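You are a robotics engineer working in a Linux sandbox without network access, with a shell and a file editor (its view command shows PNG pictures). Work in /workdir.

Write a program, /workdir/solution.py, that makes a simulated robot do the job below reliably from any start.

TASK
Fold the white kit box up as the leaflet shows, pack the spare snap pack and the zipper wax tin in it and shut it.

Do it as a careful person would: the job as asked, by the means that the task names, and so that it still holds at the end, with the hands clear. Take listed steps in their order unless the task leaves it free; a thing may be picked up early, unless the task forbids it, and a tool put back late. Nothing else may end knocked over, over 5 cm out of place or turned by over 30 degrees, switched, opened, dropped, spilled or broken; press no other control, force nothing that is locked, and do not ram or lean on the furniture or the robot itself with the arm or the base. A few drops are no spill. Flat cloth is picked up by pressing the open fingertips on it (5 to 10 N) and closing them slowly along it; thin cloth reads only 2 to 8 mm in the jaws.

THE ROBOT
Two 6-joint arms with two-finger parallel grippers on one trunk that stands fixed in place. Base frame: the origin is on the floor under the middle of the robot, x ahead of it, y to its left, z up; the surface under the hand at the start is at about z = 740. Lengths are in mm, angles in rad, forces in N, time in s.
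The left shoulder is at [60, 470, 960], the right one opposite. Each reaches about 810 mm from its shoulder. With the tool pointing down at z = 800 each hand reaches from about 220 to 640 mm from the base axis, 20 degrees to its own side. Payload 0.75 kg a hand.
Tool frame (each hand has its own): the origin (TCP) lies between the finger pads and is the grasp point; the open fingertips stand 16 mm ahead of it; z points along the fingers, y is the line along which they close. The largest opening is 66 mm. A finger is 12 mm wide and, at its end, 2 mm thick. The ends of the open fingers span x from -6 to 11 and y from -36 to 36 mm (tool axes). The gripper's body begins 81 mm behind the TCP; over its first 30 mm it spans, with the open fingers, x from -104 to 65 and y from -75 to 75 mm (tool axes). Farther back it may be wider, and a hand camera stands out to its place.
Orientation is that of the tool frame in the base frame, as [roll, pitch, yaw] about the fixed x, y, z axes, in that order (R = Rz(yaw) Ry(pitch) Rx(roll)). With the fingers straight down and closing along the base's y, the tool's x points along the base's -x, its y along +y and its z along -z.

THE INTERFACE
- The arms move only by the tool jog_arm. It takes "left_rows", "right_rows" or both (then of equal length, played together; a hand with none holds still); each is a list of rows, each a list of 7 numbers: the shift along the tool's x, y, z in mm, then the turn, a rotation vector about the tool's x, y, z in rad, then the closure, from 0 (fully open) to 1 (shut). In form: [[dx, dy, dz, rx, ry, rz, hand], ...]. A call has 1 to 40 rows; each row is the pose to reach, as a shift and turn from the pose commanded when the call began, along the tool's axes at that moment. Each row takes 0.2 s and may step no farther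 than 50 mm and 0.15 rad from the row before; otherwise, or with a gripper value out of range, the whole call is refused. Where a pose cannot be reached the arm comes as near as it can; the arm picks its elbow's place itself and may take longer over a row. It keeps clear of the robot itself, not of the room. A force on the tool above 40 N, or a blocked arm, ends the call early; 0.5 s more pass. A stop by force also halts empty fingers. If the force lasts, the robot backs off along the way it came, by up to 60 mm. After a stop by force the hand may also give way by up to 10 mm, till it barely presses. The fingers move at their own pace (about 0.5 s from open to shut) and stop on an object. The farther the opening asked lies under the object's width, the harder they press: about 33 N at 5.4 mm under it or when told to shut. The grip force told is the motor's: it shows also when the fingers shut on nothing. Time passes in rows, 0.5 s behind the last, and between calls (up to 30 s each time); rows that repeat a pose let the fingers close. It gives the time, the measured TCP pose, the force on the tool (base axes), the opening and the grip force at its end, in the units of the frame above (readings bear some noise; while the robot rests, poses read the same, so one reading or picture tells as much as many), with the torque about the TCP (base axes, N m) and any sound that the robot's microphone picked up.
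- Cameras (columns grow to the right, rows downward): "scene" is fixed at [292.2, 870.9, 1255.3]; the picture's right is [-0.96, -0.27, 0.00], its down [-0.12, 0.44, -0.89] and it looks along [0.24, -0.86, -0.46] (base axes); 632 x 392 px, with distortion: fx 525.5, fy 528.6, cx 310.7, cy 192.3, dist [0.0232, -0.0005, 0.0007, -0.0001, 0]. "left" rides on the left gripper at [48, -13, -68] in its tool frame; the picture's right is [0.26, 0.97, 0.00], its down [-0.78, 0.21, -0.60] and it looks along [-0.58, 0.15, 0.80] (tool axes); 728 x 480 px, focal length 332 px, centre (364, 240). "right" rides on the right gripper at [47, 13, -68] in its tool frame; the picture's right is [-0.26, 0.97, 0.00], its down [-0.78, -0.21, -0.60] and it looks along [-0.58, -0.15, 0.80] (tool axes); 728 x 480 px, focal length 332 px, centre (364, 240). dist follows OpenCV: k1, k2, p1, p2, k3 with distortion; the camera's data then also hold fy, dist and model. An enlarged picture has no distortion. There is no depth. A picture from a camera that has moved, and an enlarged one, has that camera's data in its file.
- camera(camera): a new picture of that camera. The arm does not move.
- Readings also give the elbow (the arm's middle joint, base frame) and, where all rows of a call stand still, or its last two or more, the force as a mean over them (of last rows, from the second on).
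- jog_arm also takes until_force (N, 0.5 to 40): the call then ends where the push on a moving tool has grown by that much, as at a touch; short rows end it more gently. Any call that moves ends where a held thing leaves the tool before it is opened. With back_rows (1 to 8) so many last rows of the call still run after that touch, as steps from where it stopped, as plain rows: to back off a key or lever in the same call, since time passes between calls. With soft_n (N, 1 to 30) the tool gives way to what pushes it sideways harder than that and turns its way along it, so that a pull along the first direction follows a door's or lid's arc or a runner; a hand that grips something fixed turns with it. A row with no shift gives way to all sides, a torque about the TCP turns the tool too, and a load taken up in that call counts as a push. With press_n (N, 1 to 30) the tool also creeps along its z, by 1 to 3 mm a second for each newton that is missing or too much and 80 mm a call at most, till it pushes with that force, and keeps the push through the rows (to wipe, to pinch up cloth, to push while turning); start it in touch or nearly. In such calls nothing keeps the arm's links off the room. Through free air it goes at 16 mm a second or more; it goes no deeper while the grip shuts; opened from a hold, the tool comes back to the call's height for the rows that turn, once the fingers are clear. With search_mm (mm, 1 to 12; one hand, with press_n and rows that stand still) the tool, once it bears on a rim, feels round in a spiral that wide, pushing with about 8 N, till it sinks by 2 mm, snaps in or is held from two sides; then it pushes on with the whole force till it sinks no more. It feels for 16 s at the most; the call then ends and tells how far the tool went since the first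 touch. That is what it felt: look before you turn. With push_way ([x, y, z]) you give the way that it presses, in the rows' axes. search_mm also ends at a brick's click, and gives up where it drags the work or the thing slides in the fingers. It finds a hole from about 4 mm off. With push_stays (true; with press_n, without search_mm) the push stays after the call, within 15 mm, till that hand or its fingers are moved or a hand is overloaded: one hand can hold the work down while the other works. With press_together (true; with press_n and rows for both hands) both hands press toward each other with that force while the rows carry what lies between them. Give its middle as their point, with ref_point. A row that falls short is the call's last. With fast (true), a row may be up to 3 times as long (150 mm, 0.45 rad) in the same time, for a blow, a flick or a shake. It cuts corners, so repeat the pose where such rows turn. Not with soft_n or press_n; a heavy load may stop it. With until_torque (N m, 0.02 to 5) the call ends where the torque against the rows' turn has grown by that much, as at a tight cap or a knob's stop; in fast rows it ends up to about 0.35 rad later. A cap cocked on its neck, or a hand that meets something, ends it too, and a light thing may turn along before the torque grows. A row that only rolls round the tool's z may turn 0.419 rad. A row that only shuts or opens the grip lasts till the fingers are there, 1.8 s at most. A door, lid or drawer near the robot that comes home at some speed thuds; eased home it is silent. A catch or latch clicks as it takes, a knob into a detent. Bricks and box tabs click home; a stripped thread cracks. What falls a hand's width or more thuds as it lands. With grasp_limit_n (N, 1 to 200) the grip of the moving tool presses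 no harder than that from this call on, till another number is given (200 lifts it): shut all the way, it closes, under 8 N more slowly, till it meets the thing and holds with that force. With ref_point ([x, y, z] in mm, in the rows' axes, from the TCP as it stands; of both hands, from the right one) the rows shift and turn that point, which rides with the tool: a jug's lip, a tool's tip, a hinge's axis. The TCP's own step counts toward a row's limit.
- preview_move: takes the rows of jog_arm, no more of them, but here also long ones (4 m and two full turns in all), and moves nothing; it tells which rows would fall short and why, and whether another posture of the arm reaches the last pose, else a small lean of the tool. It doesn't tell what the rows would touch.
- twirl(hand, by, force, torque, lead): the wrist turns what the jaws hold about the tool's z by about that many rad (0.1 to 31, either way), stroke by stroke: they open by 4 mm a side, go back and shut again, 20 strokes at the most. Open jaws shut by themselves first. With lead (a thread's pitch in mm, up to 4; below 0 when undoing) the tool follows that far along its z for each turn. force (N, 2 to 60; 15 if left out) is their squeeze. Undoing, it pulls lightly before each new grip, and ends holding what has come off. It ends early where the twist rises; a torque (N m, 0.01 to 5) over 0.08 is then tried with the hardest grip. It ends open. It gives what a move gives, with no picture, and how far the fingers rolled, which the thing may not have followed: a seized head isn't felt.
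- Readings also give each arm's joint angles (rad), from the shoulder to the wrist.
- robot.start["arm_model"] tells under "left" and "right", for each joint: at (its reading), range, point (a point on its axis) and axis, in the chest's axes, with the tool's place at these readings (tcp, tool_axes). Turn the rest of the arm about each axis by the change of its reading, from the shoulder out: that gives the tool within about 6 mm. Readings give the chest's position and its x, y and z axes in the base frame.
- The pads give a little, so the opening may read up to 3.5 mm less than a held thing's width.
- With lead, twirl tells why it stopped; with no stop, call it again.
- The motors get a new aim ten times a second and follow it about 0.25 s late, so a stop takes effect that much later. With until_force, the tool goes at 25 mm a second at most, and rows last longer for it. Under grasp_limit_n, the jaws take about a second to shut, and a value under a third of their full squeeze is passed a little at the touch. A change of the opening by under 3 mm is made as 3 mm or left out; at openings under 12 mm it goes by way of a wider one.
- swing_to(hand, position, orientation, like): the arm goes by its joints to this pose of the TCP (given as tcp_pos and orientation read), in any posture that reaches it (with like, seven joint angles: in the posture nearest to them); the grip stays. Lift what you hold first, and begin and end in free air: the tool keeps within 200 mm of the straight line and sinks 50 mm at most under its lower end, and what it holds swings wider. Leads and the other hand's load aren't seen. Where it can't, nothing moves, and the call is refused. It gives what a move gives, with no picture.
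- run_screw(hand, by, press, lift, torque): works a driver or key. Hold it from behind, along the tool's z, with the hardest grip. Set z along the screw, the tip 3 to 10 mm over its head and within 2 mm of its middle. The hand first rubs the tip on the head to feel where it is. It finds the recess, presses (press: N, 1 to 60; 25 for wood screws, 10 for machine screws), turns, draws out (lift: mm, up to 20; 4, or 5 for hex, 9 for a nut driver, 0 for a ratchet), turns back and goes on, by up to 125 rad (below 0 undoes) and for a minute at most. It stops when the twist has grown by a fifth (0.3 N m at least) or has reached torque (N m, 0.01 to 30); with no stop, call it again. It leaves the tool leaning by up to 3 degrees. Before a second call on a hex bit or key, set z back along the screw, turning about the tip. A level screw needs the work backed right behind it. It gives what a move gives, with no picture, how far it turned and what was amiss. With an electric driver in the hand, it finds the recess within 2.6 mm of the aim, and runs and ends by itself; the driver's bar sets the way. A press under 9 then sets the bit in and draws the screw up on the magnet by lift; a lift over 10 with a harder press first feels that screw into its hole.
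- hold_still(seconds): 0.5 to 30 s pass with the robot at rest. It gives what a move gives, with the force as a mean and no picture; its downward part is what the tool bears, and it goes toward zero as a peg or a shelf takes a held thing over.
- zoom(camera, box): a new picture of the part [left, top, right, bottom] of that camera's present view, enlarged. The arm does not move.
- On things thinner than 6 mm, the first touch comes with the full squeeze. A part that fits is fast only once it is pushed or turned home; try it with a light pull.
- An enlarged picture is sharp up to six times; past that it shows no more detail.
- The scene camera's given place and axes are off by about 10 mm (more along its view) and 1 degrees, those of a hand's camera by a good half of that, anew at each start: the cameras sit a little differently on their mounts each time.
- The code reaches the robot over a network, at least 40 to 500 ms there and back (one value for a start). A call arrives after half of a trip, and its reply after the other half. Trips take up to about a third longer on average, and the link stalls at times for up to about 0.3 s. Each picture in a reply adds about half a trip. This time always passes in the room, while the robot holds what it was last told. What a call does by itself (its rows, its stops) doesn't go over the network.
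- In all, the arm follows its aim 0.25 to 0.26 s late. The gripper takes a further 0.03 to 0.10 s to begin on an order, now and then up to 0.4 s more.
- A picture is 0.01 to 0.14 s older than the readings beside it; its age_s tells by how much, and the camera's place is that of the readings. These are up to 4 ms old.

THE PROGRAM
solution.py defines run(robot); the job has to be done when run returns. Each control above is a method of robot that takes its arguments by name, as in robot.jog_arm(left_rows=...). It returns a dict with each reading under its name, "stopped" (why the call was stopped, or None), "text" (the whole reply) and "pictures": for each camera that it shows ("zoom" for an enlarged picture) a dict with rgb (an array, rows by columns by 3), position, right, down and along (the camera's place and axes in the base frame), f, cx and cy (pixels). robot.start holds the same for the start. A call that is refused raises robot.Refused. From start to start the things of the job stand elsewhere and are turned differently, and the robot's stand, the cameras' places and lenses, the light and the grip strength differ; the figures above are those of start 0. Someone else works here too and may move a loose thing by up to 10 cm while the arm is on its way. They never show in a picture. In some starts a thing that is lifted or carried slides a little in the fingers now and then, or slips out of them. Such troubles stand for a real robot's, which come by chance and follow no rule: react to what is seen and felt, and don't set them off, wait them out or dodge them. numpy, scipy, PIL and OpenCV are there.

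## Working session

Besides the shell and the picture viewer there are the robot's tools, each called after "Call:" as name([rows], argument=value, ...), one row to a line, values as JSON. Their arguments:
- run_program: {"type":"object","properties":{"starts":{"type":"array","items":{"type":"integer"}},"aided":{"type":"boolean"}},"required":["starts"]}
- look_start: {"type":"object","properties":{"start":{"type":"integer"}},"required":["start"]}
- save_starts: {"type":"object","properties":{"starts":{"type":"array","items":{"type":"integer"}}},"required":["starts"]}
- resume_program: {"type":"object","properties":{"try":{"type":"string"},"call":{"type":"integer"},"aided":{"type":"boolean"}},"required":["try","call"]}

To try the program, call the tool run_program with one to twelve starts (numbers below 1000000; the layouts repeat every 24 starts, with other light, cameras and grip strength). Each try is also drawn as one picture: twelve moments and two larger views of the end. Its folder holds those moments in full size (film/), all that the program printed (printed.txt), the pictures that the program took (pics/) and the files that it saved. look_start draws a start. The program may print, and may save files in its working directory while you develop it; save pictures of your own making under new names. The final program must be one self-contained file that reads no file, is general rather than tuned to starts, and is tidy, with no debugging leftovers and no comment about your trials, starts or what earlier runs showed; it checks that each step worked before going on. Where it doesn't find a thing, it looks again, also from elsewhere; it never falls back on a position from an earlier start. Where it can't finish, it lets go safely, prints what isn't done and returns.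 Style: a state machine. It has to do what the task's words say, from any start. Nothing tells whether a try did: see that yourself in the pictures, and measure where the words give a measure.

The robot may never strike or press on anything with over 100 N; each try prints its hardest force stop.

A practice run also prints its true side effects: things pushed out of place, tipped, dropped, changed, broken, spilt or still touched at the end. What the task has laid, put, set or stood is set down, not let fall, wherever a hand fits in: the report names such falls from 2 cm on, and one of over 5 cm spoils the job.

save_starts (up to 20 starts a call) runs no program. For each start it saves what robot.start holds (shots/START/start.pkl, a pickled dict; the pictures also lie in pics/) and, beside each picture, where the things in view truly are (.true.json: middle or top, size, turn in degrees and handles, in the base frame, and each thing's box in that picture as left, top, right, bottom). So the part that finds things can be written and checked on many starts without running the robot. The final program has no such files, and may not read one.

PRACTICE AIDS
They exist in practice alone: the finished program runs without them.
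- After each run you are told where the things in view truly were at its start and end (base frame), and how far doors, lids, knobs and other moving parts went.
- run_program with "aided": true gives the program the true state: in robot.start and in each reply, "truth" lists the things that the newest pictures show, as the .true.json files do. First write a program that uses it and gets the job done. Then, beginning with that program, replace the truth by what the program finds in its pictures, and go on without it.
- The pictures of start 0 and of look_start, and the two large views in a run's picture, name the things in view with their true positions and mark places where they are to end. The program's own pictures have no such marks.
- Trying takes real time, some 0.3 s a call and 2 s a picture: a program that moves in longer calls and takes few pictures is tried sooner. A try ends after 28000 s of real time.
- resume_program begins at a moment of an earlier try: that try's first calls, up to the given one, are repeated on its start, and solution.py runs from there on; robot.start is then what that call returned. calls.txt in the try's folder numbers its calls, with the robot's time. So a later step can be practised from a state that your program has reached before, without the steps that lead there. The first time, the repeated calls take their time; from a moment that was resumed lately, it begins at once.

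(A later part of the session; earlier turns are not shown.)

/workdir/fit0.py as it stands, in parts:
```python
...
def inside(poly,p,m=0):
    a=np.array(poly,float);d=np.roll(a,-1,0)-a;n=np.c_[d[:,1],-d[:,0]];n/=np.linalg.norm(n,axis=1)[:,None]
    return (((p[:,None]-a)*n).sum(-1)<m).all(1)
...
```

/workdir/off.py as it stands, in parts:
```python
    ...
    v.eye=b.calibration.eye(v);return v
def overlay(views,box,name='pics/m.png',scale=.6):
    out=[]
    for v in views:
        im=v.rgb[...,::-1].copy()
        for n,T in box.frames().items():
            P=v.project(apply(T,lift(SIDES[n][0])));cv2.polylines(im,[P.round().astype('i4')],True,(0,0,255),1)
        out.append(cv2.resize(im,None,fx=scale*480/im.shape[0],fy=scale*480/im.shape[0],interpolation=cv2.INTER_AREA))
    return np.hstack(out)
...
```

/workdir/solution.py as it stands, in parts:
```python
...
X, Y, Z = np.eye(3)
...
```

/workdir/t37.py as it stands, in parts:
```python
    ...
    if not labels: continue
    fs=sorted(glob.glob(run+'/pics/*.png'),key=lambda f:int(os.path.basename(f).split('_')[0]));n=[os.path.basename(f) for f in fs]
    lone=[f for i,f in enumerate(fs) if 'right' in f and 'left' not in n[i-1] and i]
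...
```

Call:
run_program(starts=[960000,960001,960004,960006,960007,960009,960012,960014,960016,960018,960022,960023])

```text
start 960000: the program ran to its end; ended at 1127 s after 538 calls; force stops 0; side effects: none; picture: runs/098_start960000/film.png
truly, at the start (base frame, mm): white kit box middle [441.0, 39.0, 741.0], turned -12.0 degrees; spare snap pack middle [490.0, -372.0, 749.0], turned -129.0 degrees; white kit box inside top [441.0, 41.0, 743.0], turned -12.0 degrees; zipper wax tin middle [463.0, -247.0, 749.0], turned -159.0 degrees; white kit box left side middle [329.0, 62.0, 741.0], turned to -0.0 degrees (shut 90.0, open 0.0); white kit box left front ear middle [310.0, -28.0, 741.0], turned to -0.0 degrees (shut 90.0, open 0.0); white kit box front wall middle [421.0, -53.0, 741.0], turned to -0.0 degrees (shut 90.0, open 0.0); white kit box left back ear middle [348.0, 153.0, 741.0], turned to 0.0 degrees (shut 90.0, open 0.0); white kit box wall top middle [415.0, -83.0, 741.0], turned to -0.0 degrees (shut 90.0, open 0.0); white kit box back wall middle [460.0, 132.0, 741.0], turned to -0.0 degrees (shut 90.0, open 0.0); white kit box inner wall middle [409.0, -113.0, 741.0], turned to -0.0 degrees (shut 90.0, open 0.0); white kit box right side middle [552.0, 16.0, 741.0], turned to 0.0 degrees (shut 90.0, open 0.0); white kit box right front ear middle [533.0, -75.0, 741.0], turned to -0.0 degrees (shut 90.0, open 0.0); white kit box left lid wing middle [378.0, 242.0, 741.0], turned to 0.0 degrees (shut 90.0, open 0.0); white kit box lid middle [478.0, 219.0, 741.0], turned to 0.0 degrees (shut 90.0, open 0.0); white kit box right back ear middle [571.0, 107.0, 741.0], turned to 0.0 degrees (shut 90.0, open 0.0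)
truly, at the end (base frame, mm): white kit box middle [437.0, -59.0, 741.0], turned 19.0 degrees; white kit box left front ear middle [404.0, -138.0, 769.0], turned to 89.6 degrees (shut 90.0, open 0.0); white kit box wall top middle [458.0, -119.0, 797.0], turned to 89.9 degrees (shut 90.0, open 0.0); white kit box left side middle [356.0, -88.0, 769.0], turned to 89.8 degrees (shut 90.0, open 0.0); white kit box left lid wing middle [359.0, -81.0, 773.0], turned to 93.5 degrees (shut 90.0, open 0.0); white kit box front wall middle [459.0, -122.0, 769.0], turned to 89.5 degrees (shut 90.0, open 0.0); white kit box inner wall middle [457.0, -116.0, 769.0], turned to 89.3 degrees (shut 90.0, open 0.0); white kit box lid flap middle [456.0, -111.0, 767.0], turned to 84.6 degrees (shut 90.0, open 0.0); white kit box lid middle [435.0, -53.0, 793.0], turned to 95.1 degrees (shut 90.0, open 0.0); white kit box back wall middle [415.0, 4.0, 769.0], turned to 87.9 degrees (shut 90.0, open 0.0); white kit box right back ear middle [470.0, 19.0, 769.0], turned to 89.5 degrees (shut 90.0, open 0.0); white kit box right lid wing middle [511.0, -28.0, 773.0], turned to 96.6 degrees (shut 90.0, open 0.0); white kit box right side middle [519.0, -31.0, 769.0], turned to 89.8 degrees (shut 90.0, open 0.0)
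truly, parts that move: white kit box left side turns from 90 (shut) to 0 (open) degrees: -0 at the start, -0 to 148 on the way, 89.8 at the end; white kit box left front ear turns from 90 (shut) to 0 (open) degrees: -0 at the start, -32.5 to 160 on the way, 89.6 at the end; white kit box front wall turns from 90 (shut) to 0 (open) degrees: -0 at the start, -0.2 to 90.4 on the way, 89.5 at the end; white kit box left back ear turns from 90 (shut) to 0 (open) degrees: 0 at the start, -32.5 to 159 on the way, 93.1 at the end; white kit box wall top turns from 90 (shut) to 0 (open) degrees: -0 at the start, -0 to 97.8 on the way, 89.9 at the end; white kit box back wall turns from 90 (shut) to 0 (open) degrees: -0 at the start, -4.8 to 90.6 on the way, 87.9 at the end; white kit box inner wall turns from 90 (shut) to 0 (open) degrees: -0 at the start, -0 to 99.8 on the way, 89.3 at the end; white kit box right side turns from 90 (shut) to 0 (open) degrees: 0 at the start, 0 to 148.9 on the way, 89.8 at the end
The box is folded, packed and shut.

start 960001: the program ran to its end; ended at 1165 s after 548 calls; force stops 0; side effects: none; picture: runs/098_start960001/film.png
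truly, at the start (base frame, mm): white kit box middle [422.0, -42.0, 741.0], turned -14.0 degrees; spare snap pack middle [433.0, -338.0, 749.0], turned -40.0 degrees; white kit box inside top [422.0, -40.0, 743.0], turned -14.0 degrees; zipper wax tin middle [318.0, -263.0, 749.0], turned 31.0 degrees; white kit box left back ear middle [333.0, 76.0, 741.0], turned to 0.0 degrees (shut 90.0, open 0.0); white kit box left side middle [311.0, -14.0, 741.0], turned to 0.0 degrees (shut 90.0, open 0.0); white kit box back wall middle [444.0, 50.0, 741.0], turned to -0.0 degrees (shut 90.0, open 0.0); white kit box left lid wing middle [368.0, 164.0, 741.0], turned to 0.0 degrees (shut 90.0, open 0.0); white kit box left front ear middle [288.0, -104.0, 741.0], turned to -0.0 degrees (shut 90.0, open 0.0); white kit box lid middle [466.0, 136.0, 741.0], turned to 0.0 degrees (shut 90.0, open 0.0); white kit box front wall middle [399.0, -133.0, 741.0], turned to -0.0 degrees (shut 90.0, open 0.0); white kit box wall top middle [391.0, -163.0, 741.0], turned to -0.0 degrees (shut 90.0, open 0.0); white kit box right back ear middle [555.0, 20.0, 741.0], turned to 0.0 degrees (shut 90.0, open 0.0); white kit box right side middle [532.0, -70.0, 741.0], turned to 0.0 degrees (shut 90.0, open 0.0); white kit box inner wall middle [384.0, -193.0, 741.0], turned to -0.0 degrees (shut 90.0, open 0.0); white kit box right lid wing middle [566.0, 114.0, 741.0], turned to 0.0 degrees (shut 90.0, open 0.0)
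truly, at the end (base frame, mm): white kit box middle [392.0, -70.0, 741.0], turned 21.0 degrees; white kit box wall top middle [415.0, -129.0, 797.0], turned to 90.1 degrees (shut 90.0, open 0.0); white kit box left side middle [311.0, -101.0, 769.0], turned to 89.9 degrees (shut 90.0, open 0.0); white kit box left lid wing middle [315.0, -94.0, 773.0], turned to 93.0 degrees (shut 90.0, open 0.0); white kit box front wall middle [416.0, -132.0, 769.0], turned to 89.5 degrees (shut 90.0, open 0.0); white kit box inner wall middle [414.0, -125.0, 769.0], turned to 89.2 degrees (shut 90.0, open 0.0); white kit box lid flap middle [412.0, -121.0, 767.0], turned to 84.9 degrees (shut 90.0, open 0.0); white kit box lid middle [390.0, -63.0, 793.0], turned to 94.9 degrees (shut 90.0, open 0.0); white kit box back wall middle [367.0, -7.0, 769.0], turned to 88.0 degrees (shut 90.0, open 0.0); white kit box right side middle [473.0, -38.0, 769.0], turned to 89.8 degrees (shut 90.0, open 0.0); kit box leaflet middle [707.0, 169.0, 873.0], turned -85.0 degrees; blue window panel middle [385.0, 565.0, 753.0], turned -90.0 degrees
truly, parts that move: white kit box left back ear turns from 90 (shut) to 0 (open) degrees: 0 at the start, -45.4 to 159.9 on the way, 91.2 at the end; white kit box left side turns from 90 (shut) to 0 (open) degrees: 0 at the start, 0 to 151.2 on the way, 89.9 at the end; white kit box back wall turns from 90 (shut) to 0 (open) degrees: -0 at the start, -3.4 to 90.5 on the way, 88 at the end; white kit box left lid wing turns from 90 (shut) to 0 (open) degrees: 0 at the start, 0 to 164.3 on the way, 93 at the end; white kit box left front ear turns from 90 (shut) to 0 (open) degrees: -0 at the start, -45.5 to 158.4 on the way, 89.6 at the end; white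 kit box lid turns from 90 (shut) to 0 (open) degrees: 0 at the start, -0.1 to 94.9 on the way, 94.9 at the end; white kit box front wall turns from 90 (shut) to 0 (open) degrees: -0 at the start, -0.5 to 90.4 on the way, 89.5 at the end; white kit box wall top turns from 90 (shut) to 0 (open) degrees: -0 at the start, -0 to 97 on the way, 90.1 at the end
The box is folded, packed and shut.

start 960004: the program ran to its end; ended at 1279 s after 632 calls; force stops 0; side effects: none; picture: runs/098_start960004/film.png
truly, at the start (base frame, mm): white kit box middle [414.0, 115.0, 741.0], turned 136.0 degrees; spare snap pack middle [574.0, -359.0, 749.0], turned -75.0 degrees; white kit box inside top [413.0, 113.0, 743.0], turned 136.0 degrees; zipper wax tin middle [341.0, -245.0, 749.0], turned -121.0 degrees; white kit box back wall middle [349.0, 47.0, 741.0], turned to -0.0 degrees (shut 90.0, open 0.0); white kit box right back ear middle [268.0, 127.0, 741.0], turned to 0.0 degrees (shut 90.0, open 0.0); white kit box lid middle [287.0, -18.0, 741.0], turned to -0.0 degrees (shut 90.0, open 0.0); white kit box right side middle [332.0, 194.0, 741.0], turned to 0.0 degrees (shut 90.0, open 0.0); white kit box left back ear middle [432.0, -31.0, 741.0], turned to 0.0 degrees (shut 90.0, open 0.0); white kit box left side middle [497.0, 35.0, 741.0], turned to -0.0 degrees (shut 90.0, open 0.0); white kit box left lid wing middle [359.0, -91.0, 741.0], turned to 0.0 degrees (shut 90.0, open 0.0); white kit box front wall middle [480.0, 183.0, 741.0], turned to -0.0 degrees (shut 90.0, open 0.0); white kit box lid flap middle [229.0, -78.0, 741.0], turned to 0.0 degrees (shut 90.0, open 0.0); white kit box right front ear middle [396.0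, 260.0, 741.0], turned to -0.0 degrees (shut 90.0, open 0.0); white kit box wall top middle [501.0, 205.0, 741.0], turned to -0.0 degrees (shut 90.0, open 0.0); white kit box left front ear middle [561.0, 102.0, 741.0], turned to -0.0 degrees (shut 90.0, open 0.0)
truly, at the end (base frame, mm): white kit box middle [391.0, -60.0, 741.0], turned 21.0 degrees; white kit box wall top middle [414.0, -119.0, 797.0], turned to 89.7 degrees (shut 90.0, open 0.0); white kit box front wall middle [415.0, -122.0, 769.0], turned to 89.5 degrees (shut 90.0, open 0.0); white kit box left side middle [310.0, -91.0, 769.0], turned to 89.9 degrees (shut 90.0, open 0.0); white kit box left lid wing middle [314.0, -84.0, 773.0], turned to 95.6 degrees (shut 90.0, open 0.0); white kit box inner wall middle [412.0, -115.0, 769.0], turned to 89.6 degrees (shut 90.0, open 0.0); white kit box lid flap middle [411.0, -111.0, 767.0], turned to 84.9 degrees (shut 90.0, open 0.0); white kit box lid middle [388.0, -53.0, 793.0], turned to 94.9 degrees (shut 90.0, open 0.0); white kit box back wall middle [367.0, 4.0, 769.0], turned to 88.0 degrees (shut 90.0, open 0.0); white kit box right side middle [472.0, -28.0, 769.0], turned to 89.9 degrees (shut 90.0, open 0.0); kit box leaflet middle [714.0, 191.0, 873.0], turned -86.0 degrees; blue window panel middle [385.0, 565.0, 753.0], turned -90.0 degrees
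truly, parts that move: white kit box back wall turns from 90 (shut) to 0 (open) degrees: -0 at the start, -1.7 to 90.5 on the way, 88 at the end; white kit box right back ear turns from 90 (shut) to 0 (open) degrees: 0 at the start, -44 to 157.2 on the way, 91.2 at the end; white kit box lid turns from 90 (shut) to 0 (open) degrees: -0 at the start, -0 to 94.9 on the way, 94.9 at the end; white kit box right side turns from 90 (shut) to 0 (open) degrees: 0 at the start, 0 to 150.9 on the way, 89.9 at the end; white kit box left back ear turns from 90 (shut) to 0 (open) degrees: 0 at the start, -38.9 to 160.1 on the way, 91.2 at the end; white kit box left side turns from 90 (shut) to 0 (open) degrees: -0 at the start, -0 to 149.5 on the way, 89.9 at the end; white kit box left lid wing turns from 90 (shut) to 0 (open) degrees: 0 at the start, 0 to 167 on the way, 95.6 at the end; white kit box front wall turns from 90 (shut) to 0 (open) degrees: -0 at the start, -0.1 to 90.5 on the way, 89.5 at the end
While raising the sides: a finger was stopped before it bore on the card.
While raising the sides: a finger was stopped before it bore on the card.
The box is folded, packed and shut.

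start 960006: the program ran to its end; ended at 1342 s after 610 calls; force stops 0; side effects: none; picture: runs/098_start960006/film.png
truly, at the start (base frame, mm): white kit box middle [477.0, -49.0, 741.0], turned 25.0 degrees; spare snap pack middle [430.0, -284.0, 749.0], turned 138.0 degrees; white kit box inside top [476.0, -47.0, 743.0], turned 25.0 degrees; zipper wax tin middle [322.0, -243.0, 749.0], turned 75.0 degrees; white kit box left back ear middle [334.0, -13.0, 741.0], turned to 0.0 degrees (shut 90.0, open 0.0); white kit box left lid wing middle [305.0, 76.0, 741.0], turned to 0.0 degrees (shut 90.0, open 0.0); white kit box left side middle [373.0, -97.0, 741.0], turned to 0.0 degrees (shut 90.0, open 0.0); white kit box back wall middle [436.0, 37.0, 741.0], turned to -0.0 degrees (shut 90.0, open 0.0); white kit box lid middle [399.0, 117.0, 741.0], turned to -0.0 degrees (shut 90.0, open 0.0); white kit box left front ear middle [413.0, -181.0, 741.0], turned to -0.0 degrees (shut 90.0, open 0.0); white kit box lid flap middle [363.0, 194.0, 741.0], turned to 0.0 degrees (shut 90.0, open 0.0); white kit box right lid wing middle [490.0, 163.0, 741.0], turned to 0.0 degrees (shut 90.0, open 0.0); white kit box right back ear middle [540.0, 84.0, 741.0], turned to 0.0 degrees (shut 90.0, open 0.0); white kit box front wall middle [517.0, -134.0, 741.0], turned to -0.0 degrees (shut 90.0, open 0.0); white kit box inner wall middle [543.0, -189.0, 741.0], turned to -0.0 degrees (shut 90.0, open 0.0); white kit box wall top middle [530.0, -162.0, 741.0], turned to -0.0 degrees (shut 90.0, open 0.0)
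truly, at the end (base frame, mm): white kit box middle [387.0, -56.0, 741.0], turned 19.0 degrees; white kit box wall top middle [407.0, -116.0, 797.0], turned to 89.6 degrees (shut 90.0, open 0.0); white kit box front wall middle [408.0, -119.0, 769.0], turned to 89.5 degrees (shut 90.0, open 0.0); white kit box inner wall middle [406.0, -112.0, 769.0], turned to 89.7 degrees (shut 90.0, open 0.0); white kit box left side middle [305.0, -84.0, 769.0], turned to 90.4 degrees (shut 90.0, open 0.0); white kit box left lid wing middle [310.0, -77.0, 773.0], turned to 96.8 degrees (shut 90.0, open 0.0); white kit box lid flap middle [405.0, -108.0, 767.0], turned to 84.6 degrees (shut 90.0, open 0.0); white kit box lid middle [384.0, -49.0, 793.0], turned to 95.2 degrees (shut 90.0, open 0.0); white kit box back wall middle [364.0, 8.0, 769.0], turned to 87.9 degrees (shut 90.0, open 0.0); white kit box right back ear middle [420.0, 23.0, 769.0], turned to 89.5 degrees (shut 90.0, open 0.0); white kit box right lid wing middle [460.0, -25.0, 773.0], turned to 95.5 degrees (shut 90.0, open 0.0); white kit box right side middle [468.0, -27.0, 769.0], turned to 89.9 degrees (shut 90.0, open 0.0); kit box leaflet middle [720.0, 206.0, 873.0], turned -90.0 degrees; blue window panel middle [385.0, 565.0, 753.0], turned -90.0 degrees
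truly, parts that move: white kit box left back ear turns from 90 (shut) to 0 (open) degrees: 0 at the start, -59.6 to 161.4 on the way, 89.5 at the end; white kit box left lid wing turns from 90 (shut) to 0 (open) degrees: 0 at the start, 0 to 165.3 on the way, 96.8 at the end; white kit box left side turns from 90 (shut) to 0 (open) degrees: 0 at the start, 0 to 155.2 on the way, 90.4 at the end; white kit box back wall turns from 90 (shut) to 0 (open) degrees: -0 at the start, -1.2 to 90.6 on the way, 87.9 at the end; white kit box lid turns from 90 (shut) to 0 (open) degrees: -0 at the start, -0.1 to 95.2 on the way, 95.2 at the end; white kit box left front ear turns from 90 (shut) to 0 (open) degrees: -0 at the start, -59.7 to 157 on the way, 89.6 at the end; white kit box lid flap turns from 90 (shut) to 0 (open) degrees: 0 at the start, 0 to 110.6 on the way, 84.6 at the end; white kit box right lid wing turns from 90 (shut) to 0 (open) degrees: 0 at the start, 0 to 163.3 on the way, 95.5 at the end
The box is folded, packed and shut.

start 960007: the program ran to its end; ended at 1296 s after 634 calls; force stops 0; side effects: none; picture: runs/098_start960007/film.png
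truly, at the start (base frame, mm): white kit box middle [447.0, -22.0, 741.0], turned 21.0 degrees; spare snap pack middle [451.0, -281.0, 749.0], turned -133.0 degrees; white kit box inside top [447.0, -20.0, 743.0], turned 21.0 degrees; zipper wax tin middle [341.0, -242.0, 749.0], turned 56.0 degrees; white kit box left back ear middle [308.0, 25.0, 741.0], turned to 0.0 degrees (shut 90.0, open 0.0); white kit box back wall middle [414.0, 66.0, 741.0], turned to -0.0 degrees (shut 90.0, open 0.0); white kit box left lid wing middle [286.0, 116.0, 741.0], turned to 0.0 degrees (shut 90.0, open 0.0); white kit box lid middle [382.0, 150.0, 741.0], turned to 0.0 degrees (shut 90.0, open 0.0); white kit box left side middle [340.0, -62.0, 741.0], turned to 0.0 degrees (shut 90.0, open 0.0); white kit box lid flap middle [353.0, 229.0, 741.0], turned to 0.0 degrees (shut 90.0, open 0.0); white kit box right back ear middle [521.0, 105.0, 741.0], turned to 0.0 degrees (shut 90.0, open 0.0); white kit box right lid wing middle [477.0, 189.0, 741.0], turned to 0.0 degrees (shut 90.0, open 0.0); white kit box right side middle [554.0, 19.0, 741.0], turned to 0.0 degrees (shut 90.0, open 0.0); white kit box left front ear middle [373.0, -149.0, 741.0], turned to -0.0 degrees (shut 90.0, open 0.0); white kit box front wall middle [480.0, -110.0, 741.0], turned to -0.0 degrees (shut 90.0, open 0.0); white kit box wall top middle [491.0, -139.0, 741.0], turned to -0.0 degrees (shut 90.0, open 0.0)
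truly, at the end (base frame, mm): white kit box middle [398.0, -88.0, 741.0], turned 18.0 degrees; white kit box wall top middle [418.0, -148.0, 797.0], turned to 90.0 degrees (shut 90.0, open 0.0); white kit box left lid wing middle [321.0, -107.0, 773.0], turned to 98.3 degrees (shut 90.0, open 0.0); white kit box front wall middle [419.0, -151.0, 769.0], turned to 89.5 degrees (shut 90.0, open 0.0); white kit box left side middle [316.0, -115.0, 769.0], turned to 90.4 degrees (shut 90.0, open 0.0); white kit box inner wall middle [416.0, -144.0, 769.0], turned to 89.3 degrees (shut 90.0, open 0.0); white kit box lid middle [396.0, -81.0, 793.0], turned to 95.1 degrees (shut 90.0, open 0.0); white kit box lid flap middle [415.0, -140.0, 767.0], turned to 84.6 degrees (shut 90.0, open 0.0); white kit box right front ear middle [472.0, -130.0, 769.0], turned to 89.6 degrees (shut 90.0, open 0.0); white kit box back wall middle [377.0, -23.0, 769.0], turned to 87.9 degrees (shut 90.0, open 0.0); white kit box right lid wing middle [473.0, -58.0, 773.0], turned to 94.2 degrees (shut 90.0, open 0.0); white kit box right side middle [480.0, -61.0, 769.0], turned to 90.0 degrees (shut 90.0, open 0.0); white kit box right back ear middle [432.0, -10.0, 769.0], turned to 89.5 degrees (shut 90.0, open 0.0); kit box leaflet middle [720.0, 166.0, 873.0], turned -87.0 degrees; blue window panel middle [385.0, 565.0, 753.0], turned -90.0 degrees
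truly, parts that move: white kit box left back ear turns from 90 (shut) to 0 (open) degrees: 0 at the start, -65 to 155.9 on the way, 91.7 at the end; white kit box back wall turns from 90 (shut) to 0 (open) degrees: -0 at the start, -2.5 to 90.5 on the way, 87.9 at the end; white kit box left lid wing turns from 90 (shut) to 0 (open) degrees: 0 at the start, 0 to 169.6 on the way, 98.3 at the end; white kit box lid turns from 90 (shut) to 0 (open) degrees: 0 at the start, 0 to 95.2 on the way, 95.1 at the end; white kit box left side turns from 90 (shut) to 0 (open) degrees: 0 at the start, 0 to 156.9 on the way, 90.4 at the end; white kit box lid flap turns from 90 (shut) to 0 (open) degrees: 0 at the start, 0 to 114.9 on the way, 84.6 at the end; white kit box right back ear turns from 90 (shut) to 0 (open) degrees: 0 at the start, -54.1 to 157.3 on the way, 89.5 at the end; white kit box right lid wing turns from 90 (shut) to 0 (open) degrees: 0 at the start, 0 to 161.6 on the way, 94.2 at the end
The box is folded, packed and shut.

start 960009: the program ran to its end; ended at 1418 s after 657 calls; force stops 0; side effects: none; picture: runs/098_start960009/film.png
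truly, at the start (base frame, mm): white kit box middle [453.0, 70.0, 741.0], turned 13.0 degrees; spare snap pack middle [429.0, -223.0, 749.0], turned -169.0 degrees; white kit box inside top [453.0, 72.0, 743.0], turned 13.0 degrees; zipper wax tin middle [336.0, -224.0, 749.0], turned 113.0 degrees; white kit box left side middle [342.0, 45.0, 741.0], turned to 0.0 degrees (shut 90.0, open 0.0); white kit box left back ear middle [322.0, 136.0, 741.0], turned to 0.0 degrees (shut 90.0, open 0.0); white kit box left front ear middle [362.0, -45.0, 741.0], turned to -0.0 degrees (shut 90.0, open 0.0); white kit box back wall middle [433.0, 162.0, 741.0], turned to -0.0 degrees (shut 90.0, open 0.0); white kit box front wall middle [474.0, -22.0, 741.0], turned to -0.0 degrees (shut 90.0, open 0.0); white kit box left lid wing middle [313.0, 229.0, 741.0], turned to 0.0 degrees (shut 90.0, open 0.0); white kit box wall top middle [480.0, -52.0, 741.0], turned to -0.0 degrees (shut 90.0, open 0.0); white kit box lid middle [414.0, 249.0, 741.0], turned to 0.0 degrees (shut 90.0, open 0.0); white kit box inner wall middle [487.0, -82.0, 741.0], turned to -0.0 degrees (shut 90.0, open 0.0); white kit box right side middle [565.0, 95.0, 741.0], turned to 0.0 degrees (shut 90.0, open 0.0); white kit box right back ear middle [545.0, 185.0, 741.0], turned to 0.0 degrees (shut 90.0, open 0.0); white kit box right front ear middle [585.0, 4.0, 741.0], turned to -0.0 degrees (shut 90.0, open 0.0)
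truly, at the end (base frame, mm): white kit box middle [388.0, -61.0, 741.0], turned 21.0 degrees; white kit box wall top middle [410.0, -120.0, 796.0], turned to 90.7 degrees (shut 90.0, open 0.0); white kit box front wall middle [411.0, -123.0, 769.0], turned to 89.5 degrees (shut 90.0, open 0.0); white kit box inner wall middle [409.0, -116.0, 769.0], turned to 88.5 degrees (shut 90.0, open 0.0); white kit box left side middle [307.0, -91.0, 769.0], turned to 90.3 degrees (shut 90.0, open 0.0); white kit box left lid wing middle [312.0, -84.0, 773.0], turned to 98.6 degrees (shut 90.0, open 0.0); white kit box lid flap middle [407.0, -112.0, 767.0], turned to 84.6 degrees (shut 90.0, open 0.0); white kit box lid middle [385.0, -54.0, 793.0], turned to 95.1 degrees (shut 90.0, open 0.0); white kit box back wall middle [364.0, 3.0, 769.0], turned to 87.9 degrees (shut 90.0, open 0.0); white kit box right side middle [468.0, -30.0, 769.0], turned to 90.5 degrees (shut 90.0, open 0.0); kit box leaflet middle [737.0, 269.0, 873.0], turned -88.0 degrees
truly, parts that move: white kit box left side turns from 90 (shut) to 0 (open) degrees: 0 at the start, 0 to 152.8 on the way, 90.3 at the end; white kit box left back ear turns from 90 (shut) to 0 (open) degrees: 0 at the start, -51.4 to 160.1 on the way, 89.5 at the end; white kit box left front ear turns from 90 (shut) to 0 (open) degrees: -0 at the start, -51.5 to 159 on the way, 89.6 at the end; white kit box back wall turns from 90 (shut) to 0 (open) degrees: -0 at the start, -2.6 to 90.5 on the way, 87.9 at the end; white kit box front wall turns from 90 (shut) to 0 (open) degrees: -0 at the start, -0.7 to 90.4 on the way, 89.5 at the end; white kit box left lid wing turns from 90 (shut) to 0 (open) degrees: 0 at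 the start, 0 to 169.1 on the way, 98.6 at the end; white kit box wall top turns from 90 (shut) to 0 (open) degrees: -0 at the start, -0.1 to 97.4 on the way, 90.7 at the end; white kit box lid turns from 90 (shut) to 0 (open) degrees: 0 at the start, -0.1 to 95.1 on the way, 95.1 at the end
The box is folded, packed and shut.

start 960012: the program ran to its end; ended at 1226 s after 590 calls; force stops 0; side effects: none; picture: runs/098_start960012/film.png
truly, at the start (base frame, mm): white kit box middle [410.0, 29.0, 741.0], turned 11.0 degrees; spare snap pack middle [527.0, -258.0, 749.0], turned -147.0 degrees; white kit box inside top [410.0, 31.0, 743.0], turned 11.0 degrees; zipper wax tin middle [430.0, -288.0, 749.0], turned -105.0 degrees; white kit box left back ear middle [280.0, 98.0, 741.0], turned to 0.0 degrees (shut 90.0, open 0.0); white kit box back wall middle [391.0, 122.0, 741.0], turned to -0.0 degrees (shut 90.0, open 0.0); white kit box left side middle [298.0, 7.0, 741.0], turned to -0.0 degrees (shut 90.0, open 0.0); white kit box left lid wing middle [273.0, 192.0, 741.0], turned to 0.0 degrees (shut 90.0, open 0.0); white kit box lid middle [374.0, 209.0, 741.0], turned to 0.0 degrees (shut 90.0, open 0.0); white kit box left front ear middle [316.0, -84.0, 741.0], turned to -0.0 degrees (shut 90.0, open 0.0); white kit box front wall middle [429.0, -63.0, 741.0], turned to -0.0 degrees (shut 90.0, open 0.0); white kit box right back ear middle [503.0, 143.0, 741.0], turned to 0.0 degrees (shut 90.0, open 0.0); white kit box right side middle [522.0, 52.0, 741.0], turned to 0.0 degrees (shut 90.0, open 0.0); white kit box wall top middle [435.0, -93.0, 741.0], turned to -0.0 degrees (shut 90.0, open 0.0); white kit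 box right lid wing middle [474.0, 232.0, 741.0], turned to 0.0 degrees (shut 90.0, open 0.0); white kit box lid flap middle [357.0, 292.0, 741.0], turned to 0.0 degrees (shut 90.0, open 0.0)
truly, at the end (base frame, mm): white kit box middle [391.0, -68.0, 741.0], turned 24.0 degrees; white kit box wall top middle [417.0, -126.0, 797.0], turned to 87.7 degrees (shut 90.0, open 0.0); white kit box left front ear middle [365.0, -149.0, 769.0], turned to 89.6 degrees (shut 90.0, open 0.0); white kit box front wall middle [419.0, -129.0, 769.0], turned to 89.5 degrees (shut 90.0, open 0.0); white kit box left lid wing middle [317.0, -96.0, 773.0], turned to 97.6 degrees (shut 90.0, open 0.0); white kit box left side middle [312.0, -103.0, 769.0], turned to 89.8 degrees (shut 90.0, open 0.0); white kit box inner wall middle [416.0, -122.0, 770.0], turned to 91.5 degrees (shut 90.0, open 0.0); white kit box lid flap middle [414.0, -118.0, 767.0], turned to 84.6 degrees (shut 90.0, open 0.0); white kit box lid middle [388.0, -62.0, 793.0], turned to 95.2 degrees (shut 90.0, open 0.0); white kit box right front ear middle [469.0, -102.0, 769.0], turned to 89.6 degrees (shut 90.0, open 0.0); white kit box back wall middle [364.0, -6.0, 769.0], turned to 87.9 degrees (shut 90.0, open 0.0); white kit box right lid wing middle [463.0, -30.0, 773.0], turned to 92.8 degrees (shut 90.0, open 0.0); white kit box right side middle [470.0, -33.0, 769.0], turned to 89.8 degrees (shut 90.0, open 0.0); white kit box right back ear middle [418.0, 13.0, 769.0], turned to 89.5 degrees (shut 90.0, open 0.0); blue window panel middle [385.0, 565.0, 753.0], turned -90.0 degrees; kit box leaflet middle [721.0, 205.0, 873.0], turned -89.0 degrees
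truly, parts that move: white kit box left back ear turns from 90 (shut) to 0 (open) degrees: 0 at the start, -37.9 to 161.1 on the way, 89.5 at the end; white kit box back wall turns from 90 (shut) to 0 (open) degrees: -0 at the start, -1.3 to 90.6 on the way, 87.9 at the end; white kit box left side turns from 90 (shut) to 0 (open) degrees: -0 at the start, -0 to 149.3 on the way, 89.8 at the end; white kit box left lid wing turns from 90 (shut) to 0 (open) degrees: 0 at the start, 0 to 167.3 on the way, 97.6 at the end; white kit box lid turns from 90 (shut) to 0 (open) degrees: 0 at the start, -0.4 to 95.2 on the way, 95.2 at the end; white kit box left front ear turns from 90 (shut) to 0 (open) degrees: -0 at the start, -38 to 155.3 on the way, 89.6 at the end; white kit box front wall turns from 90 (shut) to 0 (open) degrees: -0 at the start, -0.2 to 90.5 on the way, 89.5 at the end; white kit box right back ear turns from 90 (shut) to 0 (open) degrees: 0 at the start, -24.4 to 160.3 on the way, 89.5 at the end
The box is folded, packed and shut.

start 960014: the program ran to its end; ended at 1672 s after 805 calls; force stops 0; side effects: none; picture: runs/098_start960014/film.png
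truly, at the start (base frame, mm): white kit box middle [416.0, 293.0, 741.0], turned 67.0 degrees; spare snap pack middle [585.0, 110.0, 749.0], turned -9.0 degrees; white kit box inside top [414.0, 294.0, 743.0], turned 67.0 degrees; zipper wax tin middle [437.0, 85.0, 749.0], turned -76.0 degrees; white kit box right back ear middle [374.0, 434.0, 741.0], turned to 0.0 degrees (shut 90.0, open 0.0); white kit box right side middle [460.0, 399.0, 741.0], turned to 0.0 degrees (shut 90.0, open 0.0); white kit box right lid wing middle [283.0, 459.0, 741.0], turned to 0.0 degrees (shut 90.0, open 0.0); kit box leaflet middle [440.0, 625.0, 873.0], turned -38.0 degrees; white kit box back wall middle [329.0, 330.0, 741.0], turned to -0.0 degrees (shut 90.0, open 0.0); white kit box lid middle [247.0, 364.0, 741.0], turned to 0.0 degrees (shut 90.0, open 0.0); white kit box right front ear middle [545.0, 363.0, 741.0], turned to -0.0 degrees (shut 90.0, open 0.0); white kit box lid flap middle [169.0, 396.0, 741.0], turned to 0.0 degrees (shut 90.0, open 0.0); white kit box front wall middle [503.0, 257.0, 741.0], turned to -0.0 degrees (shut 90.0, open 0.0); white kit box left back ear middle [287.0, 224.0, 741.0], turned to 0.0 degrees (shut 90.0, open 0.0); white kit box left lid wing middle [205.0, 270.0, 741.0], turned to 0.0 degrees (shut 90.0, open 0.0); white kit box left side middle [372.0, 188.0, 741.0], turned to 0.0 degrees (shut 90.0, open 0.0)
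truly, at the end (base frame, mm): white kit box middle [512.0, 90.0, 741.0], turned -155.0 degrees; white kit box wall top middle [485.0, 148.0, 797.0], turned to 90.0 degrees (shut 90.0, open 0.0); white kit box front wall middle [484.0, 151.0, 769.0], turned to 89.5 degrees (shut 90.0, open 0.0); white kit box inner wall middle [487.0, 145.0, 769.0], turned to 89.2 degrees (shut 90.0, open 0.0); white kit box right side middle [434.0, 54.0, 769.0], turned to 89.8 degrees (shut 90.0, open 0.0); white kit box right lid wing middle [440.0, 51.0, 773.0], turned to 89.9 degrees (shut 90.0, open 0.0); white kit box lid middle [515.0, 84.0, 793.0], turned to 95.2 degrees (shut 90.0, open 0.0); white kit box right back ear middle [487.0, 9.0, 769.0], turned to 89.5 degrees (shut 90.0, open 0.0); white kit box left lid wing middle [587.0, 120.0, 773.0], turned to 94.3 degrees (shut 90.0, open 0.0); white kit box left side middle [591.0, 127.0, 769.0], turned to 89.8 degrees (shut 90.0, open 0.0); white kit box back wall middle [541.0, 29.0, 769.0], turned to 87.9 degrees (shut 90.0, open 0.0)
truly, parts that move: white kit box right back ear turns from 90 (shut) to 0 (open) degrees: 0 at the start, -27.5 to 154.6 on the way, 89.5 at the end; white kit box right side turns from 90 (shut) to 0 (open) degrees: 0 at the start, 0 to 146.2 on the way, 89.8 at the end; white kit box right lid wing turns from 90 (shut) to 0 (open) degrees: 0 at the start, -0.1 to 163.8 on the way, 89.9 at the end; white kit box back wall turns from 90 (shut) to 0 (open) degrees: -0 at the start, -3.5 to 90.5 on the way, 87.9 at the end; white kit box lid turns from 90 (shut) to 0 (open) degrees: 0 at the start, -0.4 to 95.2 on the way, 95.2 at the end; white kit box right front ear turns from 90 (shut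) to 0 (open) degrees: -0 at the start, -27.5 to 159.7 on the way, 89.6 at the end; white kit box lid flap turns from 90 (shut) to 0 (open) degrees: 0 at the start, 0 to 117.3 on the way, 84.6 at the end; white kit box front wall turns from 90 (shut) to 0 (open) degrees: -0 at the start, -0.1 to 90.4 on the way, 89.5 at the end
The box is folded, packed and shut.

start 960016: the program ran to its end; ended at 1307 s after 608 calls; force stops 0; side effects: none; picture: runs/098_start960016/film.png
truly, at the start (base frame, mm): white kit box middle [424.0, 148.0, 741.0], turned 150.0 degrees; spare snap pack middle [529.0, -242.0, 749.0], turned 49.0 degrees; white kit box inside top [423.0, 147.0, 743.0], turned 150.0 degrees; zipper wax tin middle [436.0, -319.0, 749.0], turned 28.0 degrees; white kit box right back ear middle [279.0, 126.0, 741.0], turned to 0.0 degrees (shut 90.0, open 0.0); white kit box right lid wing middle [242.0, 39.0, 741.0], turned to 0.0 degrees (shut 90.0, open 0.0); white kit box lid flap middle [289.0, -83.0, 741.0], turned to -0.0 degrees (shut 90.0, open 0.0); white kit box back wall middle [377.0, 67.0, 741.0], turned to 0.0 degrees (shut 90.0, open 0.0); white kit box lid middle [332.0, -10.0, 741.0], turned to 0.0 degrees (shut 90.0, open 0.0); white kit box right side middle [326.0, 206.0, 741.0], turned to -0.0 degrees (shut 90.0, open 0.0); white kit box left lid wing middle [419.0, -64.0, 741.0], turned to 0.0 degrees (shut 90.0, open 0.0); white kit box left back ear middle [476.0, 11.0, 741.0], turned to 0.0 degrees (shut 90.0, open 0.0); white kit box right front ear middle [372.0, 285.0, 741.0], turned to -0.0 degrees (shut 90.0, open 0.0); white kit box front wall middle [472.0, 229.0, 741.0], turned to -0.0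 degrees (shut 90.0, open 0.0); white kit box left side middle [523.0, 90.0, 741.0], turned to -0.0 degrees (shut 90.0, open 0.0); white kit box wall top middle [487.0, 256.0, 741.0], turned to -0.0 degrees (shut 90.0, open 0.0)
truly, at the end (base frame, mm): white kit box middle [386.0, -63.0, 741.0], turned 21.0 degrees; white kit box wall top middle [409.0, -122.0, 797.0], turned to 90.3 degrees (shut 90.0, open 0.0); white kit box front wall middle [410.0, -125.0, 769.0], turned to 89.5 degrees (shut 90.0, open 0.0); white kit box inner wall middle [408.0, -118.0, 769.0], turned to 88.9 degrees (shut 90.0, open 0.0); white kit box left side middle [306.0, -94.0, 769.0], turned to 90.3 degrees (shut 90.0, open 0.0); white kit box left lid wing middle [311.0, -87.0, 773.0], turned to 98.4 degrees (shut 90.0, open 0.0); white kit box lid flap middle [406.0, -114.0, 767.0], turned to 84.6 degrees (shut 90.0, open 0.0); white kit box lid middle [384.0, -56.0, 793.0], turned to 95.2 degrees (shut 90.0, open 0.0); white kit box right front ear middle [462.0, -101.0, 769.0], turned to 89.6 degrees (shut 90.0, open 0.0); white kit box back wall middle [362.0, 0.0, 769.0], turned to 87.9 degrees (shut 90.0, open 0.0); white kit box right lid wing middle [459.0, -29.0, 773.0], turned to 96.5 degrees (shut 90.0, open 0.0); white kit box right side middle [467.0, -32.0, 769.0], turned to 90.8 degrees (shut 90.0, open 0.0); kit box leaflet middle [712.0, 258.0, 873.0], turned -87.0 degrees
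truly, parts that move: white kit box right back ear turns from 90 (shut) to 0 (open) degrees: 0 at the start, -63.3 to 158.3 on the way, 89.5 at the end; white kit box right lid wing turns from 90 (shut) to 0 (open) degrees: 0 at the start, 0 to 164.9 on the way, 96.5 at the end; white kit box lid flap turns from 90 (shut) to 0 (open) degrees: -0 at the start, -0 to 113.2 on the way, 84.6 at the end; white kit box back wall turns from 90 (shut) to 0 (open) degrees: 0 at the start, -2.8 to 90.5 on the way, 87.9 at the end; white kit box lid turns from 90 (shut) to 0 (open) degrees: 0 at the start, 0 to 95.2 on the way, 95.2 at the end; white kit box right side turns from 90 (shut) to 0 (open) degrees: -0 at the start, -0 to 156.3 on the way, 90.8 at the end; white kit box left lid wing turns from 90 (shut) to 0 (open) degrees: 0 at the start, 0 to 168 on the way, 98.4 at the end; white kit box left back ear turns from 90 (shut) to 0 (open) degrees: 0 at the start, -49 to 158.9 on the way, 92.9 at the end
The box is folded, packed and shut.

start 960018: the program ran to its end; ended at 1316 s after 597 calls; force stops 1, the hardest at 40 N; side effects: none; picture: runs/098_start960018/film.png
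truly, at the start (base frame, mm): white kit box middle [465.0, 27.0, 741.0], turned 9.0 degrees; spare snap pack middle [661.0, -192.0, 749.0], turned 100.0 degrees; white kit box inside top [464.0, 29.0, 743.0], turned 9.0 degrees; zipper wax tin middle [526.0, -216.0, 749.0], turned 169.0 degrees; white kit box left back ear middle [338.0, 101.0, 741.0], turned to 0.0 degrees (shut 90.0, open 0.0); white kit box left lid wing middle [335.0, 195.0, 741.0], turned to 0.0 degrees (shut 90.0, open 0.0); white kit box left side middle [352.0, 9.0, 741.0], turned to 0.0 degrees (shut 90.0, open 0.0); white kit box back wall middle [450.0, 120.0, 741.0], turned to -0.0 degrees (shut 90.0, open 0.0); white kit box lid middle [437.0, 208.0, 741.0], turned to 0.0 degrees (shut 90.0, open 0.0); white kit box left front ear middle [366.0, -82.0, 741.0], turned to -0.0 degrees (shut 90.0, open 0.0); white kit box lid flap middle [424.0, 291.0, 741.0], turned to 0.0 degrees (shut 90.0, open 0.0); white kit box front wall middle [479.0, -66.0, 741.0], turned to -0.0 degrees (shut 90.0, open 0.0); white kit box right back ear middle [563.0, 136.0, 741.0], turned to 0.0 degrees (shut 90.0, open 0.0); white kit box right lid wing middle [537.0, 227.0, 741.0], turned to 0.0 degrees (shut 90.0, open 0.0); white kit box right side middle [577.0, 44.0, 741.0], turned to 0.0 degrees (shut 90.0, open 0.0); white kit box wall top middle [484.0, -97.0, 741.0], turned to -0.0 degrees (shut 90.0, open 0.0)
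truly, at the end (base frame, mm): white kit box middle [461.0, -98.0, 741.0], turned 18.0 degrees; white kit box left side middle [379.0, -124.0, 769.0], turned to 90.1 degrees (shut 90.0, open 0.0); white kit box left lid wing middle [383.0, -118.0, 773.0], turned to 92.6 degrees (shut 90.0, open 0.0); white kit box wall top middle [481.0, -159.0, 797.0], turned to 88.8 degrees (shut 90.0, open 0.0); white kit box lid middle [459.0, -91.0, 793.0], turned to 95.2 degrees (shut 90.0, open 0.0); white kit box front wall middle [482.0, -162.0, 769.0], turned to 89.5 degrees (shut 90.0, open 0.0); white kit box inner wall middle [479.0, -155.0, 770.0], turned to 90.5 degrees (shut 90.0, open 0.0); white kit box lid flap middle [478.0, -151.0, 767.0], turned to 84.6 degrees (shut 90.0, open 0.0); white kit box back wall middle [441.0, -34.0, 769.0], turned to 87.9 degrees (shut 90.0, open 0.0); white kit box right lid wing middle [536.0, -69.0, 773.0], turned to 96.2 degrees (shut 90.0, open 0.0); white kit box right side middle [544.0, -72.0, 769.0], turned to 89.8 degrees (shut 90.0, open 0.0)
truly, parts that move: white kit box left back ear turns from 90 (shut) to 0 (open) degrees: 0 at the start, -44.4 to 156.6 on the way, 89.5 at the end; white kit box left lid wing turns from 90 (shut) to 0 (open) degrees: 0 at the start, 0 to 166.4 on the way, 92.6 at the end; white kit box left side turns from 90 (shut) to 0 (open) degrees: 0 at the start, 0 to 150.9 on the way, 90.1 at the end; white kit box back wall turns from 90 (shut) to 0 (open) degrees: -0 at the start, -3.8 to 90.5 on the way, 87.9 at the end; white kit box lid turns from 90 (shut) to 0 (open) degrees: 0 at the start, -0.1 to 95.2 on the way, 95.2 at the end; white kit box left front ear turns from 90 (shut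) to 0 (open) degrees: -0 at the start, -44.4 to 158.9 on the way, 89.6 at the end; white kit box lid flap turns from 90 (shut) to 0 (open) degrees: 0 at the start, 0 to 110.5 on the way, 84.6 at the end; white kit box front wall turns from 90 (shut) to 0 (open) degrees: -0 at the start, -0.2 to 90.5 on the way, 89.5 at the end
While lowering the lid: a finger was stopped.
The box is folded, packed and shut.

start 960022: the program ran to its end; ended at 1226 s after 591 calls; force stops 0; side effects: none; picture: runs/098_start960022/film.png
truly, at the start (base frame, mm): white kit box middle [370.0, -21.0, 741.0], turned -6.0 degrees; spare snap pack middle [547.0, -222.0, 749.0], turned -143.0 degrees; white kit box inside top [371.0, -20.0, 743.0], turned -6.0 degrees; zipper wax tin middle [456.0, -292.0, 749.0], turned 74.0 degrees; white kit box inner wall middle [354.0, -176.0, 741.0], turned to -0.0 degrees (shut 90.0, open 0.0); white kit box wall top middle [357.0, -146.0, 741.0], turned to -0.0 degrees (shut 90.0, open 0.0); white kit box front wall middle [360.0, -115.0, 741.0], turned to -0.0 degrees (shut 90.0, open 0.0); white kit box right front ear middle [474.0, -126.0, 741.0], turned to -0.0 degrees (shut 90.0, open 0.0); white kit box left front ear middle [247.0, -101.0, 741.0], turned to -0.0 degrees (shut 90.0, open 0.0); white kit box left side middle [257.0, -9.0, 741.0], turned to -0.0 degrees (shut 90.0, open 0.0); white kit box left back ear middle [267.0, 83.0, 741.0], turned to 0.0 degrees (shut 90.0, open 0.0); white kit box back wall middle [380.0, 72.0, 741.0], turned to -0.0 degrees (shut 90.0, open 0.0); white kit box left lid wing middle [288.0, 175.0, 741.0], turned to 0.0 degrees (shut 90.0, open 0.0); white kit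 box lid middle [390.0, 161.0, 741.0], turned to -0.0 degrees (shut 90.0, open 0.0); white kit box right side middle [484.0, -34.0, 741.0], turned to 0.0 degrees (shut 90.0, open 0.0); white kit box right back ear middle [494.0, 59.0, 741.0], turned to 0.0 degrees (shut 90.0, open 0.0)
truly, at the end (base frame, mm): white kit box middle [391.0, -70.0, 741.0], turned 22.0 degrees; white kit box wall top middle [415.0, -129.0, 797.0], turned to 87.4 degrees (shut 90.0, open 0.0); white kit box left lid wing middle [316.0, -95.0, 774.0], turned to 97.8 degrees (shut 90.0, open 0.0); white kit box left side middle [311.0, -102.0, 769.0], turned to 90.3 degrees (shut 90.0, open 0.0); white kit box front wall middle [416.0, -132.0, 769.0], turned to 89.5 degrees (shut 90.0, open 0.0); white kit box inner wall middle [413.0, -126.0, 770.0], turned to 91.8 degrees (shut 90.0, open 0.0); white kit box lid flap middle [412.0, -121.0, 770.0], turned to 86.1 degrees (shut 90.0, open 0.0); white kit box lid middle [389.0, -64.0, 795.0], turned to 93.8 degrees (shut 90.0, open 0.0); white kit box back wall middle [366.0, -7.0, 769.0], turned to 88.0 degrees (shut 90.0, open 0.0); white kit box right lid wing middle [463.0, -36.0, 774.0], turned to 96.7 degrees (shut 90.0, open 0.0); white kit box right back ear middle [421.0, 9.0, 769.0], turned to 92.0 degrees (shut 90.0, open 0.0); white kit box right side middle [472.0, -38.0, 769.0], turned to 89.8 degrees (shut 90.0, open 0.0); kit box leaflet middle [717.0, 294.0, 873.0], turned -87.0 degrees
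truly, parts that move: white kit box inner wall turns from 90 (shut) to 0 (open) degrees: -0 at the start, -0 to 100.8 on the way, 91.8 at the end; white kit box wall top turns from 90 (shut) to 0 (open) degrees: -0 at the start, -0 to 97 on the way, 87.4 at the end; white kit box front wall turns from 90 (shut) to 0 (open) degrees: -0 at the start, -0.3 to 90.5 on the way, 89.5 at the end; white kit box right front ear turns from 90 (shut) to 0 (open) degrees: -0 at the start, -30.9 to 160.4 on the way, 89.6 at the end; white kit box left front ear turns from 90 (shut) to 0 (open) degrees: -0 at the start, -51.5 to 153.2 on the way, 89.6 at the end; white kit box left side turns from 90 (shut) to 0 (open) degrees: -0 at the start, -0 to 152.9 on the way, 90.3 at the end; white kit box left back ear turns from 90 (shut) to 0 (open) degrees: 0 at the start, -51.4 to 161.1 on the way, 92.5 at the end; white kit box back wall turns from 90 (shut) to 0 (open) degrees: -0 at the start, -3.3 to 90.5 on the way, 88 at the end
The box is folded, packed and shut.

start 960023: the program ran to its end; ended at 1098 s after 550 calls; force stops 0; side effects: none; picture: runs/098_start960023/film.png
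truly, at the start (base frame, mm): white kit box middle [456.0, 131.0, 741.0], turned 9.0 degrees; spare snap pack middle [548.0, -240.0, 749.0], turned -179.0 degrees; white kit box inside top [456.0, 133.0, 743.0], turned 9.0 degrees; zipper wax tin middle [398.0, -218.0, 749.0], turned 29.0 degrees; white kit box left back ear middle [329.0, 205.0, 741.0], turned to 0.0 degrees (shut 90.0, open 0.0); white kit box left side middle [343.0, 114.0, 741.0], turned to 0.0 degrees (shut 90.0, open 0.0); white kit box back wall middle [441.0, 225.0, 741.0], turned to -0.0 degrees (shut 90.0, open 0.0); white kit box left lid wing middle [326.0, 300.0, 741.0], turned to 0.0 degrees (shut 90.0, open 0.0); white kit box lid middle [428.0, 312.0, 741.0], turned to 0.0 degrees (shut 90.0, open 0.0); white kit box left front ear middle [357.0, 22.0, 741.0], turned to -0.0 degrees (shut 90.0, open 0.0); white kit box front wall middle [470.0, 38.0, 741.0], turned to -0.0 degrees (shut 90.0, open 0.0); white kit box right back ear middle [554.0, 240.0, 741.0], turned to 0.0 degrees (shut 90.0, open 0.0); white kit box right side middle [569.0, 149.0, 741.0], turned to 0.0 degrees (shut 90.0, open 0.0); white kit box wall top middle [475.0, 8.0, 741.0], turned to -0.0 degrees (shut 90.0, open 0.0); white kit box right lid wing middle [529.0, 331.0, 741.0], turned to 0.0 degrees (shut 90.0, open 0.0); white kit box inner wall middle [479.0, -22.0, 741.0], turned to -0.0 degrees (shut 90.0, open 0.0)
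truly, at the end (base frame, mm): white kit box middle [384.0, -63.0, 741.0], turned 20.0 degrees; white kit box wall top middle [406.0, -123.0, 797.0], turned to 88.7 degrees (shut 90.0, open 0.0); white kit box front wall middle [407.0, -126.0, 769.0], turned to 89.5 degrees (shut 90.0, open 0.0); white kit box inner wall middle [405.0, -120.0, 770.0], turned to 90.6 degrees (shut 90.0, open 0.0); white kit box left side middle [303.0, -93.0, 769.0], turned to 90.2 degrees (shut 90.0, open 0.0); white kit box left lid wing middle [307.0, -85.0, 773.0], turned to 96.0 degrees (shut 90.0, open 0.0); white kit box lid flap middle [403.0, -115.0, 767.0], turned to 84.6 degrees (shut 90.0, open 0.0); white kit box lid middle [382.0, -57.0, 793.0], turned to 95.2 degrees (shut 90.0, open 0.0); white kit box back wall middle [362.0, 0.0, 769.0], turned to 87.9 degrees (shut 90.0, open 0.0); white kit box right side middle [466.0, -34.0, 769.0], turned to 89.8 degrees (shut 90.0, open 0.0); kit box leaflet middle [729.0, 280.0, 873.0], turned -90.0 degrees
truly, parts that move: white kit box left back ear turns from 90 (shut) to 0 (open) degrees: 0 at the start, -54 to 159.1 on the way, 89.5 at the end; white kit box left side turns from 90 (shut) to 0 (open) degrees: 0 at the start, 0 to 153.6 on the way, 90.2 at the end; white kit box back wall turns from 90 (shut) to 0 (open) degrees: -0 at the start, -1.4 to 90.5 on the way, 87.9 at the end; white kit box left lid wing turns from 90 (shut) to 0 (open) degrees: 0 at the start, 0 to 164.8 on the way, 96 at the end; white kit box lid turns from 90 (shut) to 0 (open) degrees: 0 at the start, -0.2 to 95.2 on the way, 95.2 at the end; white kit box left front ear turns from 90 (shut) to 0 (open) degrees: -0 at the start, -54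 to 155.7 on the way, 89.6 at the end; white kit box front wall turns from 90 (shut) to 0 (open) degrees: -0 at the start, -0.2 to 90.4 on the way, 89.5 at the end; white kit box right back ear turns from 90 (shut) to 0 (open) degrees: 0 at the start, -27.9 to 157.2 on the way, 89.5 at the end
The box is folded, packed and shut.
```

```bash
cd /workdir && cmp solution.py keep/solution_098.py; cat > inside.py <<'E'
"""python inside.py runs/X..: the last hand picture that shows the things in the box"""
import sys,glob,cv2,numpy as np
out=[]
for r in sys.argv[1:]:
    fs=sorted(glob.glob(r+'/pics/*.png'),key=lambda f:int(f.split('/')[-1].split('_')[0]))
    sc=[k for k,f in enumerate(fs) if 'scene' in f]
    def col(f):
        L=np.log(cv2.imread(f)[...,::-1].astype('f4')+8);return min((L@[-2.2,0,2.2]>1.3).sum(),(L@[0,1.4,-1.4]>1.2).sum())
    k=sc[-2];c=[f for f in fs[k:k+4] if 'left' in f or 'right' in f]
    f=c[0] if '14' in r[-2:] and col(c[0])>col(c[1]) else c[-1];im=cv2.resize(cv2.imread(f),None,fx=.52,fy=.52,interpolation=cv2.INTER_AREA)
    cv2.putText(im,r.split('start')[1]+' '+f.split('/')[-1],(3,14),0,.45,(0,255,0),1);out.append(im)
while len(out)%4: out.append(out[0]*0)
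cv2.imwrite('pics/m.png',np.vstack([np.hstack(out[k:k+4]) for k in range(0,len(out),4)]))
E
python inside.py runs/098_*
```

```text
(no output)
```

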